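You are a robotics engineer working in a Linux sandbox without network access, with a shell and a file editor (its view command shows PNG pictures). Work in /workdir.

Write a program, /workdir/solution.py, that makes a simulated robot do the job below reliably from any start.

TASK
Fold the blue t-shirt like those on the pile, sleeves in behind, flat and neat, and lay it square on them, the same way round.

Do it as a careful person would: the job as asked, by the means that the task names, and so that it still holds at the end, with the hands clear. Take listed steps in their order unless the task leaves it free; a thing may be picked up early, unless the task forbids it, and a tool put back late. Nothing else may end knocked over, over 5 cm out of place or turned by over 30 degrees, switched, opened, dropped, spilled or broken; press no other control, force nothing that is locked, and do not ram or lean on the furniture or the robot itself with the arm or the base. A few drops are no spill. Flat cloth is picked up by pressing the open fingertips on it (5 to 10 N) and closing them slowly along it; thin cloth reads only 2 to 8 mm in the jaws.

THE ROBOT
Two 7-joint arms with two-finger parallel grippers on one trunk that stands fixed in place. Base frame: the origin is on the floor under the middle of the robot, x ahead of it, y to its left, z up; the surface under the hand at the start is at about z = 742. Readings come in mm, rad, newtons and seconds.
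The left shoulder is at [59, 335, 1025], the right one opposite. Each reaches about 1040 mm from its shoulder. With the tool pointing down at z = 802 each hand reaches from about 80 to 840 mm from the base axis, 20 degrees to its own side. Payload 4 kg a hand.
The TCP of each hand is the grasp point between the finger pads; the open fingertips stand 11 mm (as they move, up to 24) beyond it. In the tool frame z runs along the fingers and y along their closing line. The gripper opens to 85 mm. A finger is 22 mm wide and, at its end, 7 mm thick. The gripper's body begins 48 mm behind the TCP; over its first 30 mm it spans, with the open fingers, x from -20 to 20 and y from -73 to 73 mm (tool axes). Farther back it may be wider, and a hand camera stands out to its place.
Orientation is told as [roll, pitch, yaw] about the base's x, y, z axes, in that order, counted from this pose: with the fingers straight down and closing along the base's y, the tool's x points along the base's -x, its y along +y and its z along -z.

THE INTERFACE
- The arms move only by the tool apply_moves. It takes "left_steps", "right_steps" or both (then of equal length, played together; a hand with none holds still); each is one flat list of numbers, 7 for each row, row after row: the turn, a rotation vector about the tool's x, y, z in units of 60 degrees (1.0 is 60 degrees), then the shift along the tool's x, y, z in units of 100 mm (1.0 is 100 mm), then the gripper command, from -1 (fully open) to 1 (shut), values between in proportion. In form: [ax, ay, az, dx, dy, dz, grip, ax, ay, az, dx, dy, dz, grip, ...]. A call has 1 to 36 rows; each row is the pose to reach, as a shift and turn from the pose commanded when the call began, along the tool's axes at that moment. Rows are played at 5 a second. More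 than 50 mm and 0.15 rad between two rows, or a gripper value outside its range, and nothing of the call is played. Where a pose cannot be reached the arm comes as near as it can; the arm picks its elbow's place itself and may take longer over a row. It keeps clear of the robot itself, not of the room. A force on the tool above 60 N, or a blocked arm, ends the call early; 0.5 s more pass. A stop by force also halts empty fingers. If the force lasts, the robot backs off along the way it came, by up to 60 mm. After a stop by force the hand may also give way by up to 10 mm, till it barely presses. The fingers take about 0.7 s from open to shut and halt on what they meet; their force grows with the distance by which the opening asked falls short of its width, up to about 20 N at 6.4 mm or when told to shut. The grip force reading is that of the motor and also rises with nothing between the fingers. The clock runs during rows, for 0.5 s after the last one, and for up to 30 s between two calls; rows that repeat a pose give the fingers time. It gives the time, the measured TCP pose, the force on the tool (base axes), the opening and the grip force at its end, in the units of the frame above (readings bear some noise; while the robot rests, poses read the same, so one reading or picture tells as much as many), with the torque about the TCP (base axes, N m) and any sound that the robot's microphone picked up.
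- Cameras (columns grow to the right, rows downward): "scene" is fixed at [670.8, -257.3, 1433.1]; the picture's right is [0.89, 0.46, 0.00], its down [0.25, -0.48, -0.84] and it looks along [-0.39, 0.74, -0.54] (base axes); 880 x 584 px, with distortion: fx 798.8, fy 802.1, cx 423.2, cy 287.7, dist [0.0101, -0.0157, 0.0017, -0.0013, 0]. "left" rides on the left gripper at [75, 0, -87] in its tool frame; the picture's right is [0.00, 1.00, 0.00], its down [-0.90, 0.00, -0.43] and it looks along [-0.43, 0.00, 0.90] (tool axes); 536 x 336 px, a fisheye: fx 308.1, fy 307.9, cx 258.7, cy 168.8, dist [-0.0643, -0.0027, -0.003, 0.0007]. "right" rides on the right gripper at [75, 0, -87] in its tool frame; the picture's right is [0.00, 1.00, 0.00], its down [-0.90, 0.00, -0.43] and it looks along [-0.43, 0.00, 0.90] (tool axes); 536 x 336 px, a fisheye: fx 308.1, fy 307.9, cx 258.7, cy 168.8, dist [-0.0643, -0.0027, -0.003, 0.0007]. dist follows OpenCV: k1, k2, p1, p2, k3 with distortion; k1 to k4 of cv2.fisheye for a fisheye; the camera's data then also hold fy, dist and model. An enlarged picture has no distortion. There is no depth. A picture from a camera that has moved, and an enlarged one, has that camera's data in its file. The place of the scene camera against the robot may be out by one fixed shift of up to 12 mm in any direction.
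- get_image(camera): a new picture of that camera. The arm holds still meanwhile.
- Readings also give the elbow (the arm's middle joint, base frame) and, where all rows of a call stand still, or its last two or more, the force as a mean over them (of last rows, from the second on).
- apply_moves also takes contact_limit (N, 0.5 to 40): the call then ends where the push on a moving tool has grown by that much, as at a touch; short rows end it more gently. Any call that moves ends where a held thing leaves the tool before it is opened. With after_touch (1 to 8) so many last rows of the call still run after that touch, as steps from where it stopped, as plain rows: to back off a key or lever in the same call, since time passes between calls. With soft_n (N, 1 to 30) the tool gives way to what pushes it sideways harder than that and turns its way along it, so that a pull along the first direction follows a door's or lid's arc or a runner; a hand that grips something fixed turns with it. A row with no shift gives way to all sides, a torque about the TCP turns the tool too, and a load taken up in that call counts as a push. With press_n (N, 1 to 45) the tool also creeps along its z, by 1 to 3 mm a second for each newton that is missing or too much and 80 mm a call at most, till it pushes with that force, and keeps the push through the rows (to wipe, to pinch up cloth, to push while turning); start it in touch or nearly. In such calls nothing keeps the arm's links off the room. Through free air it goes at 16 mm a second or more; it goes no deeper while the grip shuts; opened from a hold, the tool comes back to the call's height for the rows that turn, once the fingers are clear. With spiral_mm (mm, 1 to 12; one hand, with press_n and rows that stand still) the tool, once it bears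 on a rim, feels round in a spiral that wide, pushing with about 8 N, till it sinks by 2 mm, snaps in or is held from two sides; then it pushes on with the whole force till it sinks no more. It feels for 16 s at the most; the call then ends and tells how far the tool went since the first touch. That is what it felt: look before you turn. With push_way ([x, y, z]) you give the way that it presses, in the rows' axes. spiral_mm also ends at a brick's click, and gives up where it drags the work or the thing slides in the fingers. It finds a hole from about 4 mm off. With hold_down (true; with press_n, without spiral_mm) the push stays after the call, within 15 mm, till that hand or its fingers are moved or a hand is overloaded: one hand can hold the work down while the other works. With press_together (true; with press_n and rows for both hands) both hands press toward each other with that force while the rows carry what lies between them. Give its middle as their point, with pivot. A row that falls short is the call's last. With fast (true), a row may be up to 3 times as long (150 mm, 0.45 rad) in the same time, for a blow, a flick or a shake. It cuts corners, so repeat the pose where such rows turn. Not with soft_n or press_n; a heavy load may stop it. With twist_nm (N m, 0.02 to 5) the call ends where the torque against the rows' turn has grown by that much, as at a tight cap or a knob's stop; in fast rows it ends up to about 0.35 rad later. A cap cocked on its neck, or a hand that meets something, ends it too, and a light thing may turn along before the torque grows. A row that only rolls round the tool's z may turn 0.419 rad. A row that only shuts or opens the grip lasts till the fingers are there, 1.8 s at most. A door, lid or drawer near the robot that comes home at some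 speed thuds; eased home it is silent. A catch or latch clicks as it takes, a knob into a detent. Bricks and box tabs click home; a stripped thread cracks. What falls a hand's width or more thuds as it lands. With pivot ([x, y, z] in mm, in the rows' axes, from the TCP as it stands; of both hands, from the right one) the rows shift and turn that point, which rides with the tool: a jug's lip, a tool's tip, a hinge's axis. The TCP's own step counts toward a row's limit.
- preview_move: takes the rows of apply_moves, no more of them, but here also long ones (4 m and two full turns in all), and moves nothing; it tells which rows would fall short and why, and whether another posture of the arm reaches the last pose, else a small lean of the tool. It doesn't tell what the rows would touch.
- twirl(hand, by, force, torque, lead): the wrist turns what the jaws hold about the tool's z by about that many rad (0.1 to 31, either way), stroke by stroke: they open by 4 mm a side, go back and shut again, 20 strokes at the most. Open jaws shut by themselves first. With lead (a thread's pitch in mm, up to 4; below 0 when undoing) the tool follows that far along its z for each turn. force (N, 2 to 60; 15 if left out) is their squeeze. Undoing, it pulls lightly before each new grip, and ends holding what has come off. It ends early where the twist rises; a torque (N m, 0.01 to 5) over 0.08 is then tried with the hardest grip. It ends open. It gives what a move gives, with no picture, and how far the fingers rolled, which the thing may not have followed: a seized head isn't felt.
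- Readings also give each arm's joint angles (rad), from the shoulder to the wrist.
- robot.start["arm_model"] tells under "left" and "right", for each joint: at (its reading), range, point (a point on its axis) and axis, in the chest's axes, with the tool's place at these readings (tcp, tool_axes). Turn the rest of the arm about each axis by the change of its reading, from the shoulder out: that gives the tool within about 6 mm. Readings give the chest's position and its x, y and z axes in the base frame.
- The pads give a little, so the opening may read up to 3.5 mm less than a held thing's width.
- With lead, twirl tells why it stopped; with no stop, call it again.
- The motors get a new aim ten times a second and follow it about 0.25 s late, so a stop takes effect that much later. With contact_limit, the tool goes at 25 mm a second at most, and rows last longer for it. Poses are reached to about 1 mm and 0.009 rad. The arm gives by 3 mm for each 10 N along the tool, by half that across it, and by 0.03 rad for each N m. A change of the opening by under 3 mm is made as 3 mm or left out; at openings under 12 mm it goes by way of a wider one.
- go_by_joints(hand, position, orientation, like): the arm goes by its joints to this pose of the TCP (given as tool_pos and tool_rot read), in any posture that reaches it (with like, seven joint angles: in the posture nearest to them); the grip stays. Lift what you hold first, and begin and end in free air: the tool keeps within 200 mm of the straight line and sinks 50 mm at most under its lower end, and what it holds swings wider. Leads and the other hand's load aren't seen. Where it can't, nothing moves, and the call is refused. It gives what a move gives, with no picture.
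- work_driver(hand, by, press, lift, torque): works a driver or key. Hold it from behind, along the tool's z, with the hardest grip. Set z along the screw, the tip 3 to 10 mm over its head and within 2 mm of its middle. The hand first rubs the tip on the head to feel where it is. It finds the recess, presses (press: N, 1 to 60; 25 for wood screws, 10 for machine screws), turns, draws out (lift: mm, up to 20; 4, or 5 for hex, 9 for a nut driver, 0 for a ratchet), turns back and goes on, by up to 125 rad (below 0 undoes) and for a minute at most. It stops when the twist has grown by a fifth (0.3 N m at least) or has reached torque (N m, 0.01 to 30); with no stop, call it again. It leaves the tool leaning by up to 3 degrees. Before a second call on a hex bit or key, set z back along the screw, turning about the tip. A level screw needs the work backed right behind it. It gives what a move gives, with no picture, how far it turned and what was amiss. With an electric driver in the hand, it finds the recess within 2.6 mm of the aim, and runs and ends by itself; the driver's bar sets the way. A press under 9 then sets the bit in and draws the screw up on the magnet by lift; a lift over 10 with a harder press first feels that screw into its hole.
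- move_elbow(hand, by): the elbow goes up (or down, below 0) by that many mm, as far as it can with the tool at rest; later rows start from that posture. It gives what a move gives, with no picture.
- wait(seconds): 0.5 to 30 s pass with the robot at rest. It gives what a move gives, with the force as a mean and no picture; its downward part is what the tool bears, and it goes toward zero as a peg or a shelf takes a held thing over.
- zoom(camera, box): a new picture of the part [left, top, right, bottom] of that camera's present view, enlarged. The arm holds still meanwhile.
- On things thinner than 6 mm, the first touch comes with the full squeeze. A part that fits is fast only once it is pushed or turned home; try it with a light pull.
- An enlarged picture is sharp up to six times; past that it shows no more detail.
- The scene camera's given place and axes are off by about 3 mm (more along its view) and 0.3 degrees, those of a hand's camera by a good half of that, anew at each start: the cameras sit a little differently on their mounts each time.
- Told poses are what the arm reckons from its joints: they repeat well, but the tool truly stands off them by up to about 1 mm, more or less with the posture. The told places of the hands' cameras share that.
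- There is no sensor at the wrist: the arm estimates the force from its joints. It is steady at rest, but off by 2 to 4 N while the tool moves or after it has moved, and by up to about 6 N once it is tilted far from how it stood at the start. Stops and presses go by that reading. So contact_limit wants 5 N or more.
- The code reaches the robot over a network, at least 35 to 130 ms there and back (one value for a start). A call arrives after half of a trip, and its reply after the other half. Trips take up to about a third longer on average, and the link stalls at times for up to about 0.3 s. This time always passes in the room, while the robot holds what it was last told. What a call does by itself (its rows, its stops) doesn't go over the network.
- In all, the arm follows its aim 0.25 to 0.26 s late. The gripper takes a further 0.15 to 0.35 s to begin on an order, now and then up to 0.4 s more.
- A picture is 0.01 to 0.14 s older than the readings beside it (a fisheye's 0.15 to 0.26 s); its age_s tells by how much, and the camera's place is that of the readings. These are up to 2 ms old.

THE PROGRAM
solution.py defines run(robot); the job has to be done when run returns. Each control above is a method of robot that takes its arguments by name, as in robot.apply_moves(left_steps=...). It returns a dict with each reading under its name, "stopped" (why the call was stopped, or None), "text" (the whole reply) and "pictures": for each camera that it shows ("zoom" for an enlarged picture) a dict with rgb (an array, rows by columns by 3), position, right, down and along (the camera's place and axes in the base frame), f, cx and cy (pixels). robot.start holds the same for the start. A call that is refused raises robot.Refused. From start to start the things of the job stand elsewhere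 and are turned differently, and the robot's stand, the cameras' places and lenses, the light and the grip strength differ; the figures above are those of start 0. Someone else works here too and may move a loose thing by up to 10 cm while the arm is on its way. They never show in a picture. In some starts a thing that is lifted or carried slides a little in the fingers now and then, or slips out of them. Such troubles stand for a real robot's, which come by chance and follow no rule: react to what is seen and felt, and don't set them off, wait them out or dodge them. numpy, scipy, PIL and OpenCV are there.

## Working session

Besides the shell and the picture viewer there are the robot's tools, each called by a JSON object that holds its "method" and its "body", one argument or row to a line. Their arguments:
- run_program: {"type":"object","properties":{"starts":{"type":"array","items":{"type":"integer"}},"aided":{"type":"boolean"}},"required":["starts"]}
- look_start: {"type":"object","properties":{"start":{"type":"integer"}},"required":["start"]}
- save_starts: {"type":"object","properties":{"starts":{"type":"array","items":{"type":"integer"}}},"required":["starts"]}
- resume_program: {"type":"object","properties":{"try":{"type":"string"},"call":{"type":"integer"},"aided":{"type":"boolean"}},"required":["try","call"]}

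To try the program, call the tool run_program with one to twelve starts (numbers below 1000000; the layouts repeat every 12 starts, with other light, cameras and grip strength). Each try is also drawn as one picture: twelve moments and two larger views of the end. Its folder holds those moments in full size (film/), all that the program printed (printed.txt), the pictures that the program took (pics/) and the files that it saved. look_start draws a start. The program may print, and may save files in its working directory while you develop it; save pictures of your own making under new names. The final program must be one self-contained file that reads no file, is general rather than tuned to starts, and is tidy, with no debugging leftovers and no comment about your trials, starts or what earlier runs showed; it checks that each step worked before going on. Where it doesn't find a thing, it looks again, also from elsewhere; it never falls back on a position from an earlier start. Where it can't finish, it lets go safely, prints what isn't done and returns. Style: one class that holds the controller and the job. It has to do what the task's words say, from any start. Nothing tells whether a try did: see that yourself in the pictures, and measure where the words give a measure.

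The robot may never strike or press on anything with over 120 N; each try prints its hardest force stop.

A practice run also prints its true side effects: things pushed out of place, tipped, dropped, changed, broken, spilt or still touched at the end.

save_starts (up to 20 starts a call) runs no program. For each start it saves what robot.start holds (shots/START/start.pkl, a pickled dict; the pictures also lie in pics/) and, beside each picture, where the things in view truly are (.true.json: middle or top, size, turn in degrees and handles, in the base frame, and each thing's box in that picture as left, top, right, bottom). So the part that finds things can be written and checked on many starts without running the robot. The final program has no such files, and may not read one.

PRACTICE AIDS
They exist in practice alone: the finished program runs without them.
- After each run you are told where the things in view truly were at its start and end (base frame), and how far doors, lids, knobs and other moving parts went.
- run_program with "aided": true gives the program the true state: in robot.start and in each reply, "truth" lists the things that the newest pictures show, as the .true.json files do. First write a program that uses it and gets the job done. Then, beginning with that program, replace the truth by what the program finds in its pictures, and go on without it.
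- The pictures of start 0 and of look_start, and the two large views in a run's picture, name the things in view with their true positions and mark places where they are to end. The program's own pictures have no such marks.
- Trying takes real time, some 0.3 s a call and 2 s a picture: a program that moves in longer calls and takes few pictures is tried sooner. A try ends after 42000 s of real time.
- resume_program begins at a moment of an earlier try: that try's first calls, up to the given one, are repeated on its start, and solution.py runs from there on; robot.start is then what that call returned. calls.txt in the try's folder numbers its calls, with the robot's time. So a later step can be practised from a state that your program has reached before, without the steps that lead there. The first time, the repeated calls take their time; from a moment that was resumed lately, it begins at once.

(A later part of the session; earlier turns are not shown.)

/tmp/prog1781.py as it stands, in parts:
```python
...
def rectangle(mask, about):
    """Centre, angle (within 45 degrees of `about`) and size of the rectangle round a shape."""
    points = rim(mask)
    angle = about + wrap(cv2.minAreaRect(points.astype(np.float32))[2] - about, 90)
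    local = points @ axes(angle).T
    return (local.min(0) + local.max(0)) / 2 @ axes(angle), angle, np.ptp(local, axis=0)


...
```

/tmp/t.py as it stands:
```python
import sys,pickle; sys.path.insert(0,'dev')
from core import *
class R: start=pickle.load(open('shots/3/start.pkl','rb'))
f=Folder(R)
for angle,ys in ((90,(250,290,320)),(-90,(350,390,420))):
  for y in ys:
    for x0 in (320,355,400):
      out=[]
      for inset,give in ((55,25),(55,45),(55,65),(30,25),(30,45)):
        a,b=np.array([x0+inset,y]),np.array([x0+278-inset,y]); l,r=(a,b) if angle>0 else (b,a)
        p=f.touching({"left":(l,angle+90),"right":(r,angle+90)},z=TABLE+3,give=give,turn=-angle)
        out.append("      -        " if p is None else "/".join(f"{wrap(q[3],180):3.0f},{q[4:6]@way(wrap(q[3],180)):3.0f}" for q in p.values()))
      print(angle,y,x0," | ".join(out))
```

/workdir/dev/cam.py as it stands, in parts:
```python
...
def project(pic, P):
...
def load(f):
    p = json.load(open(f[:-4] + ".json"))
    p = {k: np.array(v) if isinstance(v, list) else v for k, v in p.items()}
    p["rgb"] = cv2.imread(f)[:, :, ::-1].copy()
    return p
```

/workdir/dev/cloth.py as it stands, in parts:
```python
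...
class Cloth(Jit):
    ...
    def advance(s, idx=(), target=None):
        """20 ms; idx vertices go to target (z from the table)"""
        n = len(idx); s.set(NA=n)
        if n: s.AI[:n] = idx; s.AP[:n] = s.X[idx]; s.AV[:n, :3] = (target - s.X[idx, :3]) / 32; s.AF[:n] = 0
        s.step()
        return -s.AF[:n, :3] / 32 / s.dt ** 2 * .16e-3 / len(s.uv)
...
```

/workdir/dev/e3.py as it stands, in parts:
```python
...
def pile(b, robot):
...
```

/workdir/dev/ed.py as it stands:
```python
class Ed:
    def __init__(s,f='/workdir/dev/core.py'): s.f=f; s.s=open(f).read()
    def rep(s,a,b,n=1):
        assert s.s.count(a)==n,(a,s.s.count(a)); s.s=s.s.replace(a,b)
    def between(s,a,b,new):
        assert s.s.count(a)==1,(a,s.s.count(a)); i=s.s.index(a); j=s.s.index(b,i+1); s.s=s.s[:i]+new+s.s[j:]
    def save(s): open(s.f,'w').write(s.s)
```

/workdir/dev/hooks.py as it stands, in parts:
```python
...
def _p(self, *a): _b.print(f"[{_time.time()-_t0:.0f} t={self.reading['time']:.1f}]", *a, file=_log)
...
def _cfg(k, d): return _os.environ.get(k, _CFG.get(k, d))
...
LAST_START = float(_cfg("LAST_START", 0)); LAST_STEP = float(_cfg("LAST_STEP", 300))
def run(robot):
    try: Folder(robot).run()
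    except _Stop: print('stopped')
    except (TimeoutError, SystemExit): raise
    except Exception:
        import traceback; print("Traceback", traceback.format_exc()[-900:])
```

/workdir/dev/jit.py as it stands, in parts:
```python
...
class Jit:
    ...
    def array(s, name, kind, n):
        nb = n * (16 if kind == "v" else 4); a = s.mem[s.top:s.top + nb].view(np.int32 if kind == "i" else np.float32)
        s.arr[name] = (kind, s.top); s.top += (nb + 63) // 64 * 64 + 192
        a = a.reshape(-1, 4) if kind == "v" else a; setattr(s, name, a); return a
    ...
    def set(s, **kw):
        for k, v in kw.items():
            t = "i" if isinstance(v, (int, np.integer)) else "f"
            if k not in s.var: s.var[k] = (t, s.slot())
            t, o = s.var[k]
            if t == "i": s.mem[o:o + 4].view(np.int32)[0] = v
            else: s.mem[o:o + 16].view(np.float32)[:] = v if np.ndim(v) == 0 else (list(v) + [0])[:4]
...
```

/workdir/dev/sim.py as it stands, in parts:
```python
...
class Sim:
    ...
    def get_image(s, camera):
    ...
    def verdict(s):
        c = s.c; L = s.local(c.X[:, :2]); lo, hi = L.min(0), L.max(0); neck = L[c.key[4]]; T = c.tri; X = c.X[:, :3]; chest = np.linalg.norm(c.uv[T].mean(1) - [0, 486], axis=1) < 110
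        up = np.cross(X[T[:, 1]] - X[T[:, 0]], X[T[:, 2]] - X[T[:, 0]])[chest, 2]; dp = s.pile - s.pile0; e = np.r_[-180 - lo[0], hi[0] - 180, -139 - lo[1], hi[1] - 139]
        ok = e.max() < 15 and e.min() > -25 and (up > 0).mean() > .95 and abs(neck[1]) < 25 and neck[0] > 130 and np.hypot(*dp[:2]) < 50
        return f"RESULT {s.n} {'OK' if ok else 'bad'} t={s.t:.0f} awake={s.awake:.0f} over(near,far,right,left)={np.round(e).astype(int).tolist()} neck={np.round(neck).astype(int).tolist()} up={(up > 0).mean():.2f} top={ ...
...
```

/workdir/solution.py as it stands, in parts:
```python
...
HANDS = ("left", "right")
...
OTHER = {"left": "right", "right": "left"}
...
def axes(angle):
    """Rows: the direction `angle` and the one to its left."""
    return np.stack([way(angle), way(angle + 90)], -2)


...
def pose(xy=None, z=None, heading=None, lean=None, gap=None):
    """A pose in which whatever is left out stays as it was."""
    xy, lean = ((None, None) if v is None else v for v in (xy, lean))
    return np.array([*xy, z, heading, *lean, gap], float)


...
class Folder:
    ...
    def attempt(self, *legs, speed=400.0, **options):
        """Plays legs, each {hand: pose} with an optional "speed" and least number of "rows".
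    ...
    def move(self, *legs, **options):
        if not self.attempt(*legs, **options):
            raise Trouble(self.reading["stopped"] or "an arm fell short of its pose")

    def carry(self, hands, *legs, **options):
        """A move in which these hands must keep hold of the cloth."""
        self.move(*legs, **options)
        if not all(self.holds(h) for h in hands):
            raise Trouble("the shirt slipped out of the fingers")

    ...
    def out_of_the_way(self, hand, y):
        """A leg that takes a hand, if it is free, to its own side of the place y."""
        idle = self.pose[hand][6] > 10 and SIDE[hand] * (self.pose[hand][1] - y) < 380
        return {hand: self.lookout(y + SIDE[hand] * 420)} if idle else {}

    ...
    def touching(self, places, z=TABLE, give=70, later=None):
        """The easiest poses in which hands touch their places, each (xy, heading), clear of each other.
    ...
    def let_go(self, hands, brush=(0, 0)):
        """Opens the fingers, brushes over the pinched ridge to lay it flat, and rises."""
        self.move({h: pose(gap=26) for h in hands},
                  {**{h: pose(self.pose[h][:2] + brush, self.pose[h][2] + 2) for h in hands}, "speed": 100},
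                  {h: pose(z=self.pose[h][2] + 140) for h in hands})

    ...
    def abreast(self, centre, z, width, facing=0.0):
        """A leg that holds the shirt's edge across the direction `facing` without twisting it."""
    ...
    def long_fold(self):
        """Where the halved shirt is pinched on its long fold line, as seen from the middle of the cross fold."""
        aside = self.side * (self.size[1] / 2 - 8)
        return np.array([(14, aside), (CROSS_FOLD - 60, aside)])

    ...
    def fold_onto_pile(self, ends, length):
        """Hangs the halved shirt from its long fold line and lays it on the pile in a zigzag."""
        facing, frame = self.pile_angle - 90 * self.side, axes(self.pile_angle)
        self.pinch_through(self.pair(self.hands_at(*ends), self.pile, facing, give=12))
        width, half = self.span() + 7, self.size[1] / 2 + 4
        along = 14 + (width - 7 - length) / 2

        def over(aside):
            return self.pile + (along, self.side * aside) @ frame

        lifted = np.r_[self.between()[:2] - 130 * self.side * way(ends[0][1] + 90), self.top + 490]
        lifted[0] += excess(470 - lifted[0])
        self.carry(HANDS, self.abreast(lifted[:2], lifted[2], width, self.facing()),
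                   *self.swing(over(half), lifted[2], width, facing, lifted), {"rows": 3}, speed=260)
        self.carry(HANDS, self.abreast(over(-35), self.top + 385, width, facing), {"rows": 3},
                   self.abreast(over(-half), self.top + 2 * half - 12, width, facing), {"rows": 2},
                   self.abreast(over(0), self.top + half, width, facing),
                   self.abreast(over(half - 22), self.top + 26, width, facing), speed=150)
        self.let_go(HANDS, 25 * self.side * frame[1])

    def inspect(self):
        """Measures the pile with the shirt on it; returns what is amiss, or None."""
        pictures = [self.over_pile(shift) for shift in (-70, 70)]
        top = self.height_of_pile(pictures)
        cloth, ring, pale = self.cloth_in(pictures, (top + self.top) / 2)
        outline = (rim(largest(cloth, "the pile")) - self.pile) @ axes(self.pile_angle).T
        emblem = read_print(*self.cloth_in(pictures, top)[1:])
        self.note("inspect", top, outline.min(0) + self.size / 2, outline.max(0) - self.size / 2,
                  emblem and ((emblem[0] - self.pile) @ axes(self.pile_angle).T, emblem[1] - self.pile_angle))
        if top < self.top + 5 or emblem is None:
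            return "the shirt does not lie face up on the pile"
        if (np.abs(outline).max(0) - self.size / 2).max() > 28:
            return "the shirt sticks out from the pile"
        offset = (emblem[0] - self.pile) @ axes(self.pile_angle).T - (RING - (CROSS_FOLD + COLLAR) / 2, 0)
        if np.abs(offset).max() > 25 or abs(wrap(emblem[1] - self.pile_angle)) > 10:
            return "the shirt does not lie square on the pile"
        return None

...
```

```bash
cd /workdir; sed -n 58,230p dev/sim.py | cut -c1-280; which gcc cc g++ clang; cat dev/jit.py | head -30 | cut -c1-200
```

```text
        s.warned[k] = s.t
    def tick(s, goal):
        c = s.c; X = c.X[:, :3] + [0, 0, TZ]; idx, tgt, own = [], [], []; old = s.pile.copy(); near = False
        for h in HS:
            p, R = goal[h]; p = p + s.err[h]; w0 = s.w[h]; w = s.w[h] = w0 + np.clip(s.wc[h] - w0, -2.4, 2.4); s.Fc[h] = 0
            for sg in (-1, 1):
                tip = p + ext(w) * R[:, 2] + sg * (w / 2 + 3) * R[:, 1]; low = tip[2] - 11 * abs(R[2, 0]); l = s.local(tip); pen = np.array([182, 143]) + 5 - abs(l); floor = TZ
                if low < TZ + 40 and pen.min() > 0:
                    if pen.min() < 12 and low < TZ + 33:
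                        k = np.argmin(pen); n = np.zeros(2); n[k] = -np.sign(l[k]); m = (l[0] * n[1] - l[1] * n[0]); f = pen[k] / (1 + m * m / 130 ** 2); a = s.pile[2]
                        s.pile = s.pile + [*(np.array([[np.cos(a), -np.sin(a)], [np.sin(a), np.cos(a)]]) @ n * f), m * f / 130 ** 2]
                    else: floor = TZ + 40
                elif pen.min() > 0: floor = TZ + 40
                if low < floor + 30 and (tip[:2] > s.lo).all() and (tip[:2] < s.hi).all():
                    floor += min(6, .5 * (np.abs(X[:, :2] - tip[:2]).max(1) < 11).sum()) * (s.att[h] is None); s.Fc[h] = max(s.Fc[h], (floor - low) / .3)
            s.maxF = max(s.maxF, s.Fc[h]); p = p + [0, 0, s.Fc[h] * .3]; s.p[h], s.R[h] = p, R; tip = p + ext(w) * R[:, 2]
            if w < w0 and s.att[h] is None and w0 > 8 and s.wc[h] < 8:
                L = (X - tip) @ R; m = (abs(L[:, 0]) < 14) & (abs(L[:, 1]) < w0 / 2 + 4) & (L[:, 2] < 12) & (L[:, 2] > -40)
                if s.Fc[h] < .5: m &= L[:, 2] < -5
                i = np.flatnonzero(m)[:60]
                if len(i): s.att[h] = (i, L[i], w0, c.uv[i].mean(0)); s.note(h, i)
                else: s.att[h] = (i, L[i], w0, None)
            if s.att[h] is not None and len(s.att[h][0]) and tip[2] > 900 and s.rng.random() < s.slip / 50:
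                print(f"!! {s.t:.1f} slip", h); s.att[h] = (np.zeros(0, int), np.zeros((0, 3)), 0, None); s.lost = h
            if s.att[h] is not None and w > w0 and w > 9: s.att[h] = None; s.calm = 20; s.still = 0
            if s.att[h] is not None and len(s.att[h][0]):
                i, L, wa, _ = s.att[h]; f = min(1, max(w, 5) / wa); M = L.copy(); M[:, 1] *= f; M[:, 2] = np.minimum(L[:, 2], -2) - (1 - f) * np.maximum(0, abs(L[:, 1]).max() - abs(L[:, 1]))
                idx += list(i); T = tip + M @ R.T - [0, 0, TZ]; T[:, 2] = np.maximum(T[:, 2], 2); tgt += list(T); own += [h] * len(i)
        if (old != s.pile).any(): near = (abs(s.local(X)) < [195, 155]).all(1).any()
        s.sync_pile(old); tgt = np.array(tgt).reshape(-1, 3)
        if near or len(idx) and abs(tgt - c.X[idx, :3]).max() > .02: s.still = 0
        if s.still < 25:
            s.calm = getattr(s, 'calm', 0) - 1; c.set(DRAG=120. if s.calm > 0 else .8)
            f = c.advance(idx, tgt); s.awake += .02; s.still = s.still + 1 if np.percentile(abs(c.V[:, :3]), 99) < 25 else 0
            for h in HS: s.F[h] = .7 * s.F[h] + .3 * 1.5 * f[np.array(own) == h].sum(0) if h in own else np.zeros(3)
            if c.X[:, 2].min() < -730: s.warn("floor")
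        s.t += .02; s.n_t = getattr(s, 'n_t', 0) + 1
        if s.rec and s.n_t % 10 == 0: s.track.append((s.t, c.X[:, :3].astype(np.float16), [s.p[h] + ext(s.w[h]) * s.R[h][:, 2] - [0, 0, TZ] for h in HS], [s.w[h] for h in HS], s.pile.copy()))
        if s.t > s.limit: raise TimeoutError
    def note(s, h, i):
        U = s.c.uv[i]; out = []
        while len(U):
            m = np.linalg.norm(U - U[0], axis=1) < 60; u = U[m].mean(0); U = U[~m]; d = np.linalg.norm(s.c.uv[s.c.key[:4]] - u, axis=1)
            out.append(["h-", "h+", "s+", "s-"][np.argmin(d)] if d.min() < 45 else "%d,%d" % tuple(u))
        s.grasps.append(h[0] + ":" + "&".join(out)); print(f"{s.t:.0f} grasp", s.grasps[-1])
    def frames(s, h, q):
        p, R, P, A = s.arm[h].fk(q); w = p - 310 * R[:, 2]; sh = np.array([60, 330 * (1 if h == "left" else -1), 1025.]); el = P[3] + A[3] * ((w - P[3]) @ A[3])
        return [(sh, el, 50), (el, w, 45), (w, p - 130 * R[:, 2], 45), (p + R @ [0, -40, -70], p + R @ [0, 40, -70], 30), (p + R @ [0, 0, -100], p + R @ [80, 0, -95], 25), (p - 50 * R[:, 2], p + 10 * R[:, 2], 22)]
    def check(s):
        A, B = (s.frames(h, s.q[h]) for h in HS); d = min((segd(*a[:2], *b[:2]) - a[2] - b[2], i, j) for i, a in enumerate(A) for j, b in enumerate(B))
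        if d[0] < 25: s.warn("arms close", np.round(d), [np.round(s.p[h]) for h in HS])
        for h, C in zip(HS, (A, B)):
            if min(min(a[2], b[2]) - r for a, b, r in C[1:5]) < TZ + 3: s.warn("arm low", h, np.round(s.p[h]))
            if s.p[h][0] > s.hi[0] - 10: s.warn("wall", h)
    def read(s, stopped=None):
        r = {"stopped": stopped, "time": round(s.t, 2), "text": "", "chest position": s.d["chest position"], "chest axes": s.d["chest axes"]}
        for h in HS:
            held = s.att[h] is not None and len(s.att[h][0]); n = 1 + (held and np.ptp(s.c.uv[s.att[h][0]], axis=0).max() > 70)
            r.update({h + "_tool_pos": list(s.p[h]), h + "_tool_rot": list(Rot.from_matrix(s.R[h] @ D).as_euler("xyz")), h + "_width": round(max(s.w[h], 2.6 * n if held else 0), 1), h + "_finger_force": 20. * (s.w[h] < 3),
                      h + "_wrist_force": list(s.F[h] + [0, 0, s.Fc[h]] + s.rng.normal(0, .8, 3)), h + "_joint angles": list(s.q[h])})
        return r
    def follow(s, h, p, R):
        g = s.q[h].copy(); g[2] *= .9; q, n = s.arm[h].ik(p, R, g, margin=0.0)
        if n > .01: s.warn("unreach", h, np.round(p), round(n, 3), np.round(q, 2))
        elif abs(q - s.q[h]).max() > .8: s.warn("jump", h, np.round(p), np.round(s.q[h], 2), np.round(q, 2))
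        return q, n
    def apply_moves(s, left_steps=None, right_steps=None, fast=False, contact_limit=None):
        rows = {h: np.array(r).reshape(-1, 7) for h, r in zip(HS, (left_steps, right_steps)) if r is not None}; n = len(next(iter(rows.values()))); base = dict(s.cmd); stop = None; extra = {}; s.lost = None
        for h, r in rows.items():
            assert len(r) == n <= 36 and abs(r[:, 6]).max() <= 1
            assert np.linalg.norm(np.diff(np.vstack([[0, 0, 0], r[:, 3:6]]), axis=0), axis=1).max() <= (1.5 if fast else .5)
            Q = Rot.from_rotvec(np.vstack([[0, 0, 0], r[:, :3]]) * np.pi / 3); assert (Q[:-1].inv() * Q[1:]).magnitude().max() <= (.45 if fast else .15)
            s.err[h] = s.err[h] * 0
        F0 = dict(s.Fc)
        for k in range(n):
            prev = dict(s.cmd); T = .2; wc = {}
            for h, r in rows.items():
                p, R = base[h]; p, R = p + R @ r[k, 3:6] * 100, R @ Rot.from_rotvec(r[k, :3] * np.pi / 3).as_matrix(); q, e = s.follow(h, p, R)
                if e > .02: extra[h + " hand out of reach, approached as far as the arm can"] = "row"; p, R = s.arm[h].fk(q)[:2]
                T = max(T, abs(q - s.q[h]).max() / .9); s.q[h] = q; s.cmd[h] = (p, R); wc[h] = (1 - r[k, 6]) * 42.5; d = np.linalg.norm(p - prev[h][0])
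                if contact_limit: T = max(T, d / 25)
                if d < 1.2 and abs(wc[h] - s.wc[h]) > 1: T = max(T, 1.2)
                s.wc[h] = wc[h]
            m = int(round(T / .02)); rv = {h: Rot.from_matrix(prev[h][1].T @ s.cmd[h][1]).as_rotvec() for h in HS}
            RR = {h: prev[h][1] @ Rot.from_rotvec(np.outer(np.arange(1, m + 1) / m, rv[h])).as_matrix() for h in HS}
            for j in range(m):
                g = {h: (prev[h][0] + (s.cmd[h][0] - prev[h][0]) * (j + 1) / m, RR[h][j]) for h in HS}; s.smooth(g)
                if max(s.Fc.values()) > 60 or contact_limit and max(s.Fc[h] - F0[h] for h in rows) > contact_limit: stop = "force" if max(s.Fc.values()) > 60 else "contact"
                if s.lost: stop = "held thing left the tool"
                if stop: s.cmd = dict(s.flt) if stop != "held thing left the tool" else g; break
            if k % 2 == 0 or k == n - 1: s.check()
            if stop or extra: break
        for j in range(30): s.smooth(s.cmd)
        if stop == "force": s.warn("FORCE STOP", [np.round(s.p[h]) for h in HS])
        s.snap(); return {**s.read(stop), **extra}
    def smooth(s, g):
        if not hasattr(s, "flt"): s.flt = dict(g)
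        s.flt = {h: (s.flt[h][0] + .2 * (g[h][0] - s.flt[h][0]), g[h][1]) for h in HS}; s.tick(s.flt)
    def go_by_joints(s, hand, position, orientation, like=None):
        p, R = np.array(position), Rot.from_euler("xyz", orientation).as_matrix() @ D; q, n = s.arm[hand].ik(p, R, like)
        if n > .01: print("!! refused jump", hand, position); raise s.Refused("unreachable")
        s.t += 2 + abs(q - s.q[hand]).max() * 2; s.q[hand] = q; s.cmd[hand] = (p, R); s.flt = dict(s.cmd); s.smooth(s.cmd); s.check(); return s.read()
    def wait(s, seconds):
        for j in range(int(seconds * 50)): s.smooth(s.cmd)
        return s.read()
    def geometry(s):
        c = s.c; X = c.X[:, :3] + [0, 0, TZ]; T = c.tri; n = np.cross(X[T[:, 1]] - X[T[:, 0]], X[T[:, 2]] - X[T[:, 0]]); vn = np.zeros_like(X)
        for k in range(3): np.add.at(vn, T[:, k], n)
        vn /= np.linalg.norm(vn, axis=1)[:, None] + 1e-9; A = np.zeros((len(T), 3, 4)); A[..., 0] = (.4 + .65 * abs(vn @ [-.3, .3, .9]))[T]; A[..., 1:3] = (c.uv - [0, 486])[T]
        a = s.pile[2]; P = s.pile[:2] + PILE[:, ::-1] @ np.array([[np.cos(a), np.sin(a)], [-np.sin(a), np.cos(a)]]); tr, at = [], []
        for i in range(len(P)):
            for f0, f1 in ((0, .25), (.25, .5), (.5, .75), (.75, 1)):
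                u, v = (P[i] + f * (P[i - 1] - P[i]) for f in (f0, f1)); m = s.pile[:2]; um, vm = (u + m) / 2, (v + m) / 2
                for t in ((u, v, um), (v, vm, um), (um, vm, m)): tr.append([[*x, 781] for x in t]); at.append([[.97, s.local(x)[1], s.local(x)[0] + 13, 1] for x in t])
                tr += [[[*u, 781], [*v, 781], [*u, 744]], [[*v, 744], [*v, 781], [*u, 744]]]; at += [[[.35, 0, 0, 0]] * 3] * 2
        return X[T], n, A, np.array(tr), np.array(at, float)
    def shade(s, o): return o[..., :1] * np.where(o[..., 3:] > .5, paint(o[..., 1], o[..., 2]), [50, 95, 138])
    def get_image(s, camera):
        h = camera; R = s.R[h]; pic = {k: v for k, v in s.d["pictures"]["left"].items() if k != "rgb"}
        dn, al = np.array([-.9019, 0, -.432]), np.array([-.432, 0, .9019]); pic.update(position=s.p[h] + R @ [75, 0, -87], right=R[:, 1], down=R @ dn, along=R @ al)
        e, E = s.camerr[h]; true = dict(pic, position=pic["position"] + R @ e, **{k: R @ E @ R.T @ pic[k] for k in ("right", "down", "along")})
        if not hasattr(s, "rays"):
            u, v = np.meshgrid((np.arange(536) - pic["cx"]) / pic["f"], (np.arange(336) - pic["cy"]) / pic["fy"]); r = np.hypot(u, v) + 1e-9; t = r.copy(); k = pic["dist"]
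            for _ in range(12): t = r / (1 + t ** 2 * (k[0] + t ** 2 * (k[1] + t ** 2 * (k[2] + t ** 2 * k[3]))))
            s.rays = np.stack([u / r * np.sin(t), v / r * np.sin(t), np.cos(t)], -1).astype(np.float32)
        d = s.rays @ np.array([true["right"], true["down"], true["along"]], np.float32); C = true["position"]; t = (TZ - C[2]) / np.minimum(d[..., 2], -1e-4); x, y = C[0] + t * d[..., 0], C[1] + t * d[..., 1]
        im = np.full((336, 536, 3), 120, np.float32); inx = x > s.lo[0]; im[inx & (y > s.lo[1]) & (y < s.hi[1])] = (200, 180, 150); im[inx & (y < s.lo[1] - 50)] = (95, 115, 150); im[inx & (y > s.hi[1] + 50)] = (50, 48, 48); im[x > s.hi[0]] = (110, 50, 35)
        W, n, A, tr, at = s.geometry(); A[..., 3] = (np.einsum("ij,ij->i", n, C - W[:, 0]) > 0)[:, None]; W = np.r_[W, tr]; A = np.r_[A, at]
        uv = project(true, W); ok = (uv > -5000).all((1, 2)); o, z = s.c.draw(np.concatenate([uv, np.linalg.norm(W - C, axis=2)[..., None]], 2)[ok], A[ok]); m = z < 1e8; im[m] = s.shade(o[m])
        for k, (a, b, r) in enumerate(s.frames(HS[h == "left"], s.q[HS[h == "left"]])):
            for P in a + np.linspace(0, 1, 14)[:, None] * (b - a):
                u = project(true, P)
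                if u[0] > -5000: cv2.circle(im, (int(u[0]), int(u[1])), int(300 * r / np.linalg.norm(P - C)), (190, 180, 180) if k < 3 else (12, 10, 10), -1)
        im[s.fing[85 if s.w[h] > 65 else 45]] = (10, 7, 7); im = cv2.GaussianBlur(im, (0, 0), .8) + s.rng.standard_normal(im.shape, np.float32) * 3
        pic["rgb"] = np.clip(im, 0, 255).astype(np.uint8); s.k += 1
        if s.save > 1: cv2.imwrite(f"{s.k:03d}_{h}.png", pic["rgb"][..., ::-1])
        if s.move and s.k == 2 and s.rng.random() < s.move:
            dxy = s.rng.normal(0, 40, 2)
            if s.rng.random() < .5: s.c.X[:, :2] += [dxy[0], abs(dxy[1])]
            else: s.pile[:2] += [dxy[0], -abs(dxy[1])]; s.pile0 = s.pile.copy()
        s.snap(True); return {**s.read(), "pictures": {h: pic}}
    def snap(s, force=False):
        if not s.save or not (force or s.dense) or s.film and s.film[-1][0] > s.awake - (.5 if force else 2.5): return
        W, n, A, tr, at = s.geometry(); A[..., 3] = (n[:, 2] > 0)[:, None]; back = A[..., 3] < .5; W = np.r_[W, tr]; A[..., 0] *= np.where(back, 1.25, 1); A = np.r_[A, at]; yc = s.lo[1] + 750 + np.clip(-(s.lo[1] + 750), -150, 150)
        f = lambda W: np.stack([180 - (W[..., 1] - yc) / 4, 200 - (W[..., 0] - s.lo[0]) / 4 - (W[..., 2] - TZ) / 16, -W[..., 2]], -1)
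        o, z = s.c.draw(f(W), A); im = np.where((z < 1e8)[..., None], s.shade(o), [200, 180, 150])[:212, :360].clip(0, 255).astype(np.uint8)[..., ::-1].copy()
        cv2.rectangle(im, *(tuple(f(np.array([*p, TZ]))[:2].astype(int).tolist()) for p in (s.lo, s.hi)), (0, 0, 0))
        for h, col in zip(HS, ((0, 0, 255), (0, 160, 0))): cv2.circle(im, tuple(f(s.p[h])[:2].astype(int).tolist()), 4, col, -1 if s.w[h] < 9 else 1)
        cv2.putText(im, f"{s.t:.0f}", (2, 26), 0, .5, (0, 0, 0)); s.film.append((s.awake, im))
    def verdict(s):
        c = s.c; L = s.local(c.X[:, :2]); lo, hi = L.min(0), L.max(0); neck = L[c.key[4]]; T = c.tri; X = c.X[:, :3]; chest = np.linalg.norm(c.uv[T].mean(1) - [0, 486], axis=1) < 110
        up = np.cross(X[T[:, 1]] - X[T[:, 0]], X[T[:, 2]] - X[T[:, 0]])[chest, 2]; dp = s.pile - s.pile0; e = np.r_[-180 - lo[0], hi[0] - 180, -139 - lo[1], hi[1] - 139]
        ok = e.max() < 15 and e.min() > -25 and (up > 0).mean() > .95 and abs(neck[1]) < 25 and neck[0] > 130 and np.hypot(*dp[:2]) < 50
        return f"RESULT {s.n} {'OK' if ok else 'bad'} t={s.t:.0f} awake={s.awake:.0f} over(near,far,right,left)={np.round(e).astype(int).tolist()} neck={np.round(neck).astype(int).tolist()} up={(up > 0).mean():.2f} top={X[:, 2].max():.0f} pile={np.hypot(*dp[:2]):.0f}/{np.degrees(
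if __name__ == "__main__":
    import traceback
    kw = dict((a.split("=")[0], a.split("=")[1]) for a in sys.argv[1:] if "=" in a); prog = kw.pop("prog", "/workdir/solution.py"); kw = {k: float(v) for k, v in kw.items()}; out = sys.stdout
    for n in [int(a) for a in sys.argv[1:] if "=" not in a]:
        d = f"/workdir/sim/{n}"; os.system(f"rm -rf {d}; mkdir -p {d}"); os.chdir(d); sys.stdout = open("out.txt", "w", buffering=1); t = time.time(); s = Sim(n, **kw)
        try: runpy.run_path(prog)["run"](s)
        except (TimeoutError, SystemExit): pass
        except Exception: print("!! " + traceback.format_exc())
        s.snap(True); v = s.verdict(); print(v); T = [l.split("] ", 1)[1].strip() for l in open("log.txt") if "TROUBLE" in l or "RESULT" in l]; v += "".join("\n     " + t[:130] for t in T[:1] + [t for t in T[1:] if "RESULT" in t]); sys.stdout = out; print(v, f"wall={time.time() -
        pickle.dump((s.track, s.c.tri, s.c.uv, s.lo, s.hi), open('track.pkl', 'wb')); ims = [f[1] for f in s.film]; np.save('film.npy', ims)
        for k in range(0, len(ims), 30):
            part = ims[k:k + 30]; part += [part[0] * 0] * (-len(part) % 5); cv2.imwrite(f"film{k // 30}.png", np.vstack([np.hstack(part[i:i + 5]) for i in range(0, len(part), 5)]))
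"""tiny Python-subset -> x86-64 SSE compiler. Every float is a 4-vector (scalars broadcast); all variables are statics."""
import ast, ctypes, mmap, struct, numpy as np
IR = [0, 1, 2, 6, 7]
class Jit:
    def __init__(s, size=1 << 26):
        raw = np.zeros(size + 64, np.uint8); o = -raw.ctypes.data % 64; s.mem = raw[o:o + size]
        s.top = 1 << 16; s.arr = {}; s.var = {}; s.nv = 0; s.const = {}; s.b = bytearray(); s.fn = {}
    def array(s, name, kind, n):
        nb = n * (16 if kind == "v" else 4); a = s.mem[s.top:s.top + nb].view(np.int32 if kind == "i" else np.float32)
        s.arr[name] = (kind, s.top); s.top += (nb + 63) // 64 * 64 + 192
        a = a.reshape(-1, 4) if kind == "v" else a; setattr(s, name, a); return a
    def slot(s): s.nv += 16; return s.nv
    def set(s, **kw):
        for k, v in kw.items():
            t = "i" if isinstance(v, (int, np.integer)) else "f"
            if k not in s.var: s.var[k] = (t, s.slot())
            t, o = s.var[k]
            if t == "i": s.mem[o:o + 4].view(np.int32)[0] = v
            else: s.mem[o:o + 16].view(np.float32)[:] = v if np.ndim(v) == 0 else (list(v) + [0])[:4]
    def get(s, k):
        t, o = s.var[k]; return int(s.mem[o:o + 4].view(np.int32)[0]) if t == "i" else s.mem[o:o + 16].view(np.float32).copy()
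    def e(s, *b): s.b += bytes(b)
    def m(s, op, r, disp, idx=None, sc=0):
        s.e(*op); s.e(0x83 | r << 3) if idx is None else s.e(0x84 | r << 3, sc << 6 | idx << 3 | 3); s.b += struct.pack("<i", disp)
    def rr(s, op, a, b, *imm): s.e(*op, 0xC0 | a << 3 | b, *imm)
    def ty(s, n):
        if isinstance(n, ast.Constant): return "i" if isinstance(n.value, int) else "f"
        if isinstance(n, ast.Name): return s.var[n.id][0]
        if isinstance(n, ast.Subscript): return "i" if s.arr[n.value.id][0] == "i" else "f"
        if isinstance(n, ast.BinOp): return "i" if s.ty(n.left) == s.ty(n.right) == "i" else "f"which: no gcc in (/usr/local/sbin:/usr/local/bin:/usr/sbin:/usr/bin:/sbin:/bin)
which: no cc in (/usr/local/sbin:/usr/local/bin:/usr/sbin:/usr/bin:/sbin:/bin)
which: no g++ in (/usr/local/sbin:/usr/local/bin:/usr/sbin:/usr/bin:/sbin:/bin)
which: no clang in (/usr/local/sbin:/usr/local/bin:/usr/sbin:/usr/bin:/sbin:/bin)
```

```bash
cd /workdir; cat > dev/z1.py <<'E'
"""Z-lay lab: pile at the origin, x to the collar, y to the pinched side; pile top at z=39"""
import sys, os, pickle, numpy as np, cv2
sys.path.insert(0,'/workdir/dev')
from cloth import Cloth
def go(c,idx,off,P0,P1,speed,rows=0):
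    n=max(int(50*np.linalg.norm(P1-P0,axis=1).max()/speed),int(rows*10),1)
    for j in range(n):
        P=P0+(P1-P0)*(j+1)/n; go.f+=.2*(P-go.f); c.advance(idx,np.vstack([p+o for p,o in zip(go.f,off)]))
    return P1
def pinch(c,pts,ax,gap):
    X=c.X[:,:3]; idx=[];L=[]
    for p in pts:
        d=X-p; i=np.flatnonzero((abs(d[:,1-ax])<14)&(abs(d[:,ax])<gap/2+4)&(d[:,2]<40)); idx+=list(i); L.append(d[i].copy())
    for j in range(60):
        f=max(1-(j+1)/60,5/gap); off=[]
        for l in L:
            M=l.copy(); M[:,ax]*=f; M[:,2]=np.maximum(l[:,2],2)+(1-f)*np.maximum(0,gap/2-abs(l[:,ax])); off.append(M)
        c.advance(idx,np.vstack([p+o for p,o in zip(pts,off)]))
    go.f=pts.copy(); return idx,off
def rest(c,n=60):
    for j in range(n): c.set(DRAG=120. if j<15 else .8); c.advance()
def halved(c,CF,key):
    f=f'/workdir/sim/halved_{key}_{CF}.npy'; c.set(TLO=[-3e3,-3e3,0],THI=[3e3,3e3,0],BC=[5000.,0,0])
    if not os.path.exists(f):
        c.X[:,0]=c.uv[:,1]-CF; c.X[:,1]=-c.uv[:,0]; c.X[:,2]=2; c.V[:]=0
        P=np.array([[0,215,0.],[0,-215,0]]); idx,off=pinch(c,P,0,36); W=np.array([[0,220,0.],[0,-220,0]])
        for x,z,s,r in ((401,470,300,0),(401,390,250,8),(361,331,350,0),(55,40,350,0),(0,10,200,4)): P=go(c,idx,off,P,W+[x,0,z],s,r)
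        rest(c); np.save(f,c.X[:,:3])
    c.X[:,:3]=np.load(f); c.V[:]=0
def at(c,u,v): return c.X[np.argsort(np.linalg.norm(c.uv-[u,v],axis=1))[:3],:3].mean(0)
def trial(path,aside=126.,gap=54,KB=7000.,MUC=.8,CF=325,speed=150,pic=None,**kw):
    c=Cloth(KB=KB,KD=8.,MUC=MUC,DRAG=.8,**kw); halved(c,CF,f"{KB:.0f}_{MUC}"); X=c.X[:,:3]
    x0=X[abs(X[:,1]-aside)<12,0].min(); L=X[:,0].max()-x0
    P=np.array([[x0+14,aside,0],[x0+258,aside,0]]); idx,off=pinch(c,P,1,gap)
    P=go(c,idx,off,P,P+[[-3.5,-130,530],[3.5,-130,530]],260); 
    for j in range(4): c.set(DRAG=3.); go(c,idx,off,P,P,1,2)
    c.set(DRAG=.8); sh=np.array([-(x0+L/2),path[0][0]-P[0,1],0]); c.X[:,:3]+=sh; P=P+sh; go.f=go.f+sh
    c.set(BC=[0.,0,0],BU=[1.,0,0],BV=[0,1.,0],BL=178.,BWD=140.,BH=39.); base=P.copy(); shots=[]
    for v,h,*r in path:
        Q=base.copy(); Q[:,1]=v; Q[:,2]=39+np.array(h); P=go(c,idx,off,P,Q,speed); 
        if r: go(c,idx,off,P,P,1,r[0])
        shots.append(c.X[:,:3].copy())
    go(c,idx,off,P,P,1,3); rest(c,90); X=c.X[:,:3]; shots.append(X.copy())
    near,far=X[(X[:,0]<-90)],X[X[:,0]>70]
    if pic:
        im=np.full((720,1500,3),255,np.uint8)
        for r,(lo,hi) in enumerate(((-140,-110),(-10,20),(90,120))):
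            for k,S in enumerate(shots[-5:]):
                o=np.array([150+300*k,230+240*r]); cv2.rectangle(im,tuple((o+[-140*.8,-39*.8]).astype(int).tolist()),tuple((o+[140*.8,0]).astype(int).tolist()),(0,0,255))
                for p in S[(S[:,0]>lo)&(S[:,0]<hi)]:
                    if p[2]<280: cv2.circle(im,tuple((o+[-p[1]*.8,-p[2]*.8]).astype(int).tolist()),1,(0,0,0),-1)
        cv2.imwrite(pic,im)
    return dict(R=(round(near[:,1].min()),round(far[:,1].min())),L=(round(near[:,1].max()),round(far[:,1].max())),x=(round(X[:,0].min()),round(X[:,0].max())),ring=np.round(at(c,0,486)[:2]).astype(int).tolist(),neck=round(at(c,0,657)[1]),top=round(X[:,2].max()-39))
OLD=[(138,484),(-35,379,3),(-138,259,2),(0,133),(117,20)]
def one(a): return a[0],trial(*a[1],**a[2])
def many(jobs):
    from multiprocessing import Pool
    with Pool(2) as p:
        for n,r in p.imap(one,jobs): print(n,r,flush=True)
if __name__=="__main__":
    many([((KB,MUC),(OLD,),dict(KB=KB,MUC=MUC,pic=f'/workdir/v/z{KB:.0f}_{MUC}.png')) for KB in (4000.,12000.,25000.,50000.) for MUC in (.45,.8)])
E
OMP_NUM_THREADS=1 OPENBLAS_NUM_THREADS=1 timeout 500 python3 dev/z1.py
```

```text
(4000.0, 0.45) {'R': (-151, -139), 'L': (149, 153), 'x': (-172, 174), 'ring': [-11, 15], 'neck': 17, 'top': 33}
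(4000.0, 0.8) {'R': (-144, -138), 'L': (148, 153), 'x': (-172, 173), 'ring': [-12, 14], 'neck': 16, 'top': 28}
(12000.0, 0.45) {'R': (-149, -139), 'L': (147, 152), 'x': (-172, 175), 'ring': [-12, 14], 'neck': 16, 'top': 32}
(12000.0, 0.8) {'R': (-148, -137), 'L': (145, 149), 'x': (-173, 173), 'ring': [-12, 12], 'neck': 13, 'top': 31}
(25000.0, 0.45) {'R': (-134, -137), 'L': (175, 163), 'x': (-180, 163), 'ring': [-14, 25], 'neck': 17, 'top': 38}
(25000.0, 0.8) {'R': (-139, -109), 'L': (184, 185), 'x': (-167, 162), 'ring': [-15, 74], 'neck': 77, 'top': 40}multiprocessing.pool.RemoteTraceback: 
"""
Traceback (most recent call last):
  File "/workdir/dev/z1.py", line 55, in one
    def one(a): return a[0],trial(*a[1],**a[2])
                            ~~~~~^^^^^^^^^^^^^^
  File "/workdir/dev/z1.py", line 53, in trial
    return dict(R=(round(near[:,1].min()),round(far[:,1].min())),L=(round(near[:,1].max()),round(far[:,1].max())),x=(round(X[:,0].min()),round(X[:,0].max())),ring=np.round(at(c,0,486)[:2]).astype(int).tolist(),neck=round(at(c,0,657)[1]),top=round(X[:,2].max()-39))
                                                ~~~~~~~~~~~~^^
ValueError: zero-size array to reduction operation minimum which has no identity
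"""

The above exception was the direct cause of the following exception:

Traceback (most recent call last):
  File "/workdir/dev/z1.py", line 61, in <module>
    many([((KB,MUC),(OLD,),dict(KB=KB,MUC=MUC,pic=f'/workdir/v/z{KB:.0f}_{MUC}.png')) for KB in (4000.,12000.,25000.,50000.) for MUC in (.45,.8)])
    ~~~~^^^^^^^^^^^^^^^^^^^^^^^^^^^^^^^^^^^^^^^^^^^^^^^^^^^^^^^^^^^^^^^^^^^^^^^^^^^^^^^^^^^^^^^^^^^^^^^^^^^^^^^^^^^^^^^^^^^^^^^^^^^^^^^^^^^^^^^^^^
  File "/workdir/dev/z1.py", line 59, in many
    for n,r in p.imap(one,jobs): print(n,r,flush=True)
               ~~~~~~^^^^^^^^^^
ValueError: zero-size array to reduction operation minimum which has no identity
```

```bash
cd /workdir; cat dev/cam.py | head -40; cat > dev/prof.py <<'E'
import sys,json,numpy as np,cv2
sys.path.insert(0,'/workdir/dev')
from cam import project
from real import load
def plane(f,pile,ang,u,kind='u'):
    p=load(f); a=np.radians(ang); U,V=np.array([np.cos(a),np.sin(a),0]),np.array([-np.sin(a),np.cos(a),0])
    v,z=np.meshgrid(np.arange(220,-220,-1.),np.arange(420,-50,-1.)); W=np.r_[pile,781]+u*U+v[...,None]*V+z[...,None]*[0,0,1]
    uv=project(p,W).astype(np.float32); im=cv2.remap(p['rgb'],uv[...,0],uv[...,1],cv2.INTER_CUBIC)[...,::-1].copy(); im=(255*(im/255.)**.6).astype(np.uint8)
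    for x in range(-200,201,50): cv2.line(im,(220-x,0),(220-x,470),(0,0,255) if x==0 else (0,255,255),1); cv2.putText(im,str(x),(222-x,465),0,.35,(0,0,255))
    for y in range(0,401,50): cv2.line(im,(0,420-y),(440,420-y),(0,255,255),1); cv2.putText(im,str(y),(2,418-y),0,.35,(0,0,255))
    return im
if __name__=="__main__":
    R=sys.argv[1]; x,y,a,u=map(float,sys.argv[2:6])
    cv2.imwrite('/workdir/v/a.png',np.hstack([plane(f'/workdir/runs/{R}/pics/{n}_scene.png',(x,y),a,u) for n in sys.argv[6:]]))
E
cat dev/real.py; python3 dev/prof.py 013_start121 451 -314 6.5 -180 237 239 241 243
```

```text
import numpy as np, cv2, json
def project(pic, P):
    d = np.asarray(P, float) - pic["position"]
    x, y, z = d @ pic["right"], d @ pic["down"], d @ pic["along"]
    k = pic.get("dist")
    if pic.get("model") == "fisheye":
        r = np.hypot(x, y) + 1e-9
        t = np.arctan2(r, z); t2 = t * t
        s = t * (1 + t2 * (k[0] + t2 * (k[1] + t2 * (k[2] + t2 * k[3])))) / r
        u, v = x * s, y * s; bad = t > 1.25
    else:
        bad = z < 1; z = np.maximum(z, 1); u, v = x / z, y / z
        if k is not None:
            r2 = u * u + v * v; bad |= r2 > 1
            s = 1 + r2 * (k[0] + r2 * (k[1] + r2 * k[4]))
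            u, v = u * s + 2 * k[2] * u * v + k[3] * (r2 + 2 * u * u), v * s + k[2] * (r2 + 2 * v * v) + 2 * k[3] * u * v
    return np.where(bad[..., None], -1e4, np.stack([pic["cx"] + pic["f"] * u, pic["cy"] + pic.get("fy", pic["f"]) * v], -1))
def top(pic, z=743, xr=(0, 1200), yr=(-1200, 1400), res=4):
    X, Y = np.meshgrid(np.arange(xr[1], xr[0], -res), np.arange(yr[1], yr[0], -res), indexing="ij")
    uv = project(pic, np.stack([X, Y, np.full(X.shape, z)], -1)).astype(np.float32)
    return cv2.remap(np.asarray(pic["rgb"]), uv[..., 0], uv[..., 1], cv2.INTER_LINEAR)
def load(f):
    p = json.load(open(f[:-4] + ".json"))
    p = {k: np.array(v) if isinstance(v, list) else v for k, v in p.items()}
    p["rgb"] = cv2.imread(f)[:, :, ::-1].copy()
    return p
import sys,glob,json,numpy as np,cv2,os
sys.path.insert(0,'/workdir/dev')
def load(f):
    p=json.load(open(f[:-4]+'.json')); p={k:np.array(v) if isinstance(v,list) else v for k,v in p.items()}; p['rgb']=cv2.imread(f)[...,::-1].copy(); return p
```

View /workdir/v/a.png

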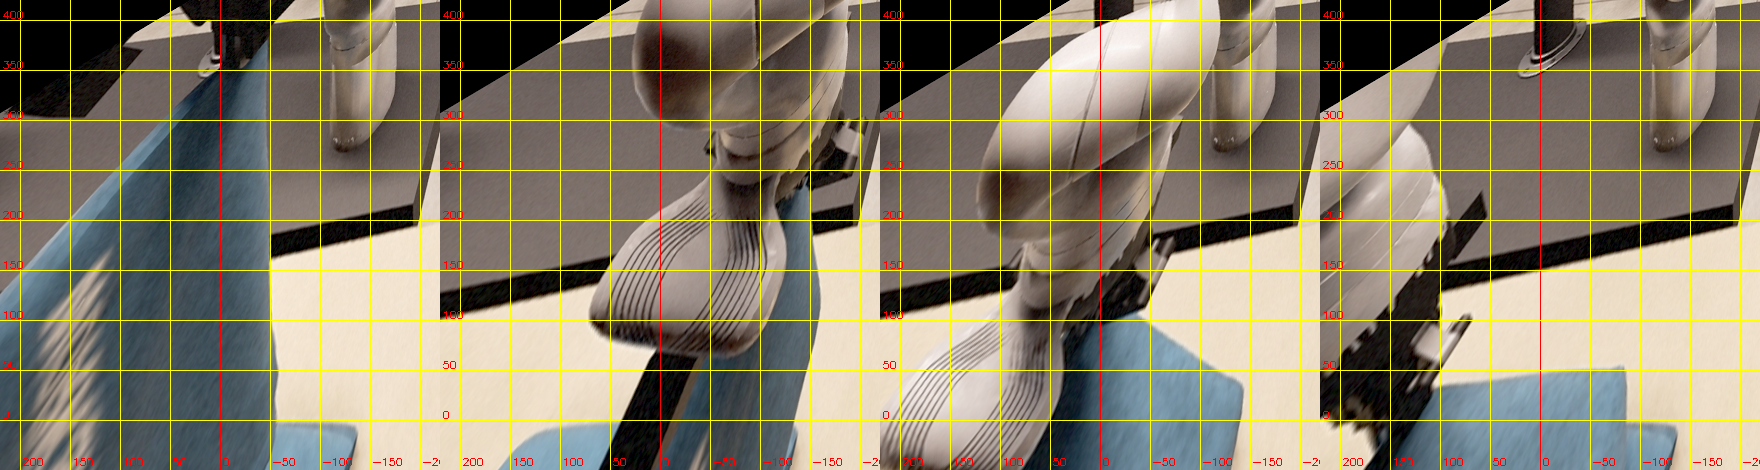

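```bash
cd /workdir; python3 - <<'E'
import sys; sys.path.insert(0,'dev')
from ed import Ed
e=Ed()
e.rep("aside = self.side * (self.size[1] / 2 - 8)","aside = self.side * (self.size[1] / 2 + 8)")
e.rep("along = 14 + (width - 7 - length) / 2","along = 19 + (width - 7 - length) / 2")
e.between("        self.carry(HANDS, self.abreast(over(-35)","        self.let_go(HANDS, 25 * self.side * frame[1])",'''        self.zigzag(lambda aside, height: self.abreast(over(aside), self.top + height, width, facing), half)
''')
e.rep('''    def inspect(self):''','''    def zigzag(self, at, half):
        self.carry(HANDS, at(-70, 390), {"rows": 3}, at(-165, 290), {"rows": 2}, at(0, half), at(half - 22, 26), speed=150)

    def inspect(self):''')
e.save()
e=Ed('/workdir/dev/hooks.py')
e.rep("def run(robot):",'''def _measure(self, tag, camera="scene"):
    if _LOCAL: _p(self, tag, self.robot.verdict()); return
    for T in self.robot.get_image(camera=camera).get("truth", ()):
        if "own_corners" in T:
            loc = lambda P: np.round(np.c_[(np.atleast_2d(P)[:, :2] - self.pile) @ axes(self.pile_angle).T, np.atleast_2d(P)[:, 2] - 781]).astype(int).tolist()
            _p(self, "MEASURE", tag, *(f"{k}={loc(T[k])}".replace(" ", "") for k in ("corners", "own_corners", "neck", "centre") if k in T), "top", T.get("top_z", 0) - 781)
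if _cfg("ZLAB", 0):
    def _zig(self, at, half):
        for i, path in enumerate(_cfg("ZLAB", 0)):
            if i: self.carry(HANDS, at(60, 200), at(half, 490), {"rows": 5}, speed=250)
            self.carry(HANDS, *(l for v, h, *r in path for l in (at(v, h), *({"rows": x} for x in r))), at(half - 22, 26), speed=150)
            _measure(self, path)
    Folder.zigzag = _zig
_inspect = Folder.inspect
def _ins(self):
    out = _inspect(self); _measure(self, "final", "left" if self.pile[1] - 0 > -70 else "right")
    if _cfg("PAT", 0):
        hand = "left" if self.pile[1] > 0 else "right"; frame = axes(self.pile_angle)
        spots = [self.pile + np.array(p) @ frame for p in ((-150, -95), (-60, -110), (40, -110), (-150, 100))]
        P = self.touching({hand: (spots[0], self.pile_angle + 90)}, give=0)[hand]
        self.move({**self.out_of_the_way(OTHER[hand], self.pile[1]), hand: pose(P[:2], self.top + 120, P[3], P[4:6], 40)})
        self.attempt(*(l for s in spots for l in ({hand: pose(s, self.top + 80)}, {hand: pose(z=self.top + 18), "speed": 120}, {"rows": 2}, {hand: pose(z=self.top + 80), "speed": 150})))
        self.move({hand: pose(z=self.top + 200)}); out = _inspect(self); _measure(self, "patted", "left" if self.pile[1] - 0 > -70 else "right")
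    if _cfg("END", 0): raise _Stop
    return out
Folder.inspect = _ins
def run(robot):''')
e.save()
E
Z='dict(ZLAB=[[(-70,390,3),(-165,290,2),(0,139)],[(-100,390,3),(-195,295,2),(0,139)],[(-70,390,3),(-140,320,2),(0,139)],[(-70,390,3),(-210,250,2),(0,139)],[(-100,390,3),(-175,315,2),(-40,215),(60,105)],[(-125,400,3),(-205,320,2),(0,139)],[(-85,390,3),(-180,295,2),(0,139)]], PAT=1, END=1, STOP="shake_out spread take_off_pile", LAST_STEP=200)'
./rem "$Z" | cut -c1-60; cp solution.py /tmp/t.py; python3 dev/sim.py 1 prog=/tmp/t.py flat=2 limit=300; grep -E "RESULT|TROUBLE" sim/1/log.txt | cut -c1-220; grep '!!' sim/1/out.txt
```

```text
1101:_CFG = dict(ZLAB=[[(-70,390,3),(-165,290,2),(0,139)],[(
RESULT 1 bad t=95 awake=27 over(near,far,right,left)=[2, -14, -26, 10] neck=[147, -19] up=0.99 top=78 pile=417/15 maxF=21 KB=4000 wall=15 warn: [] EXC 
```

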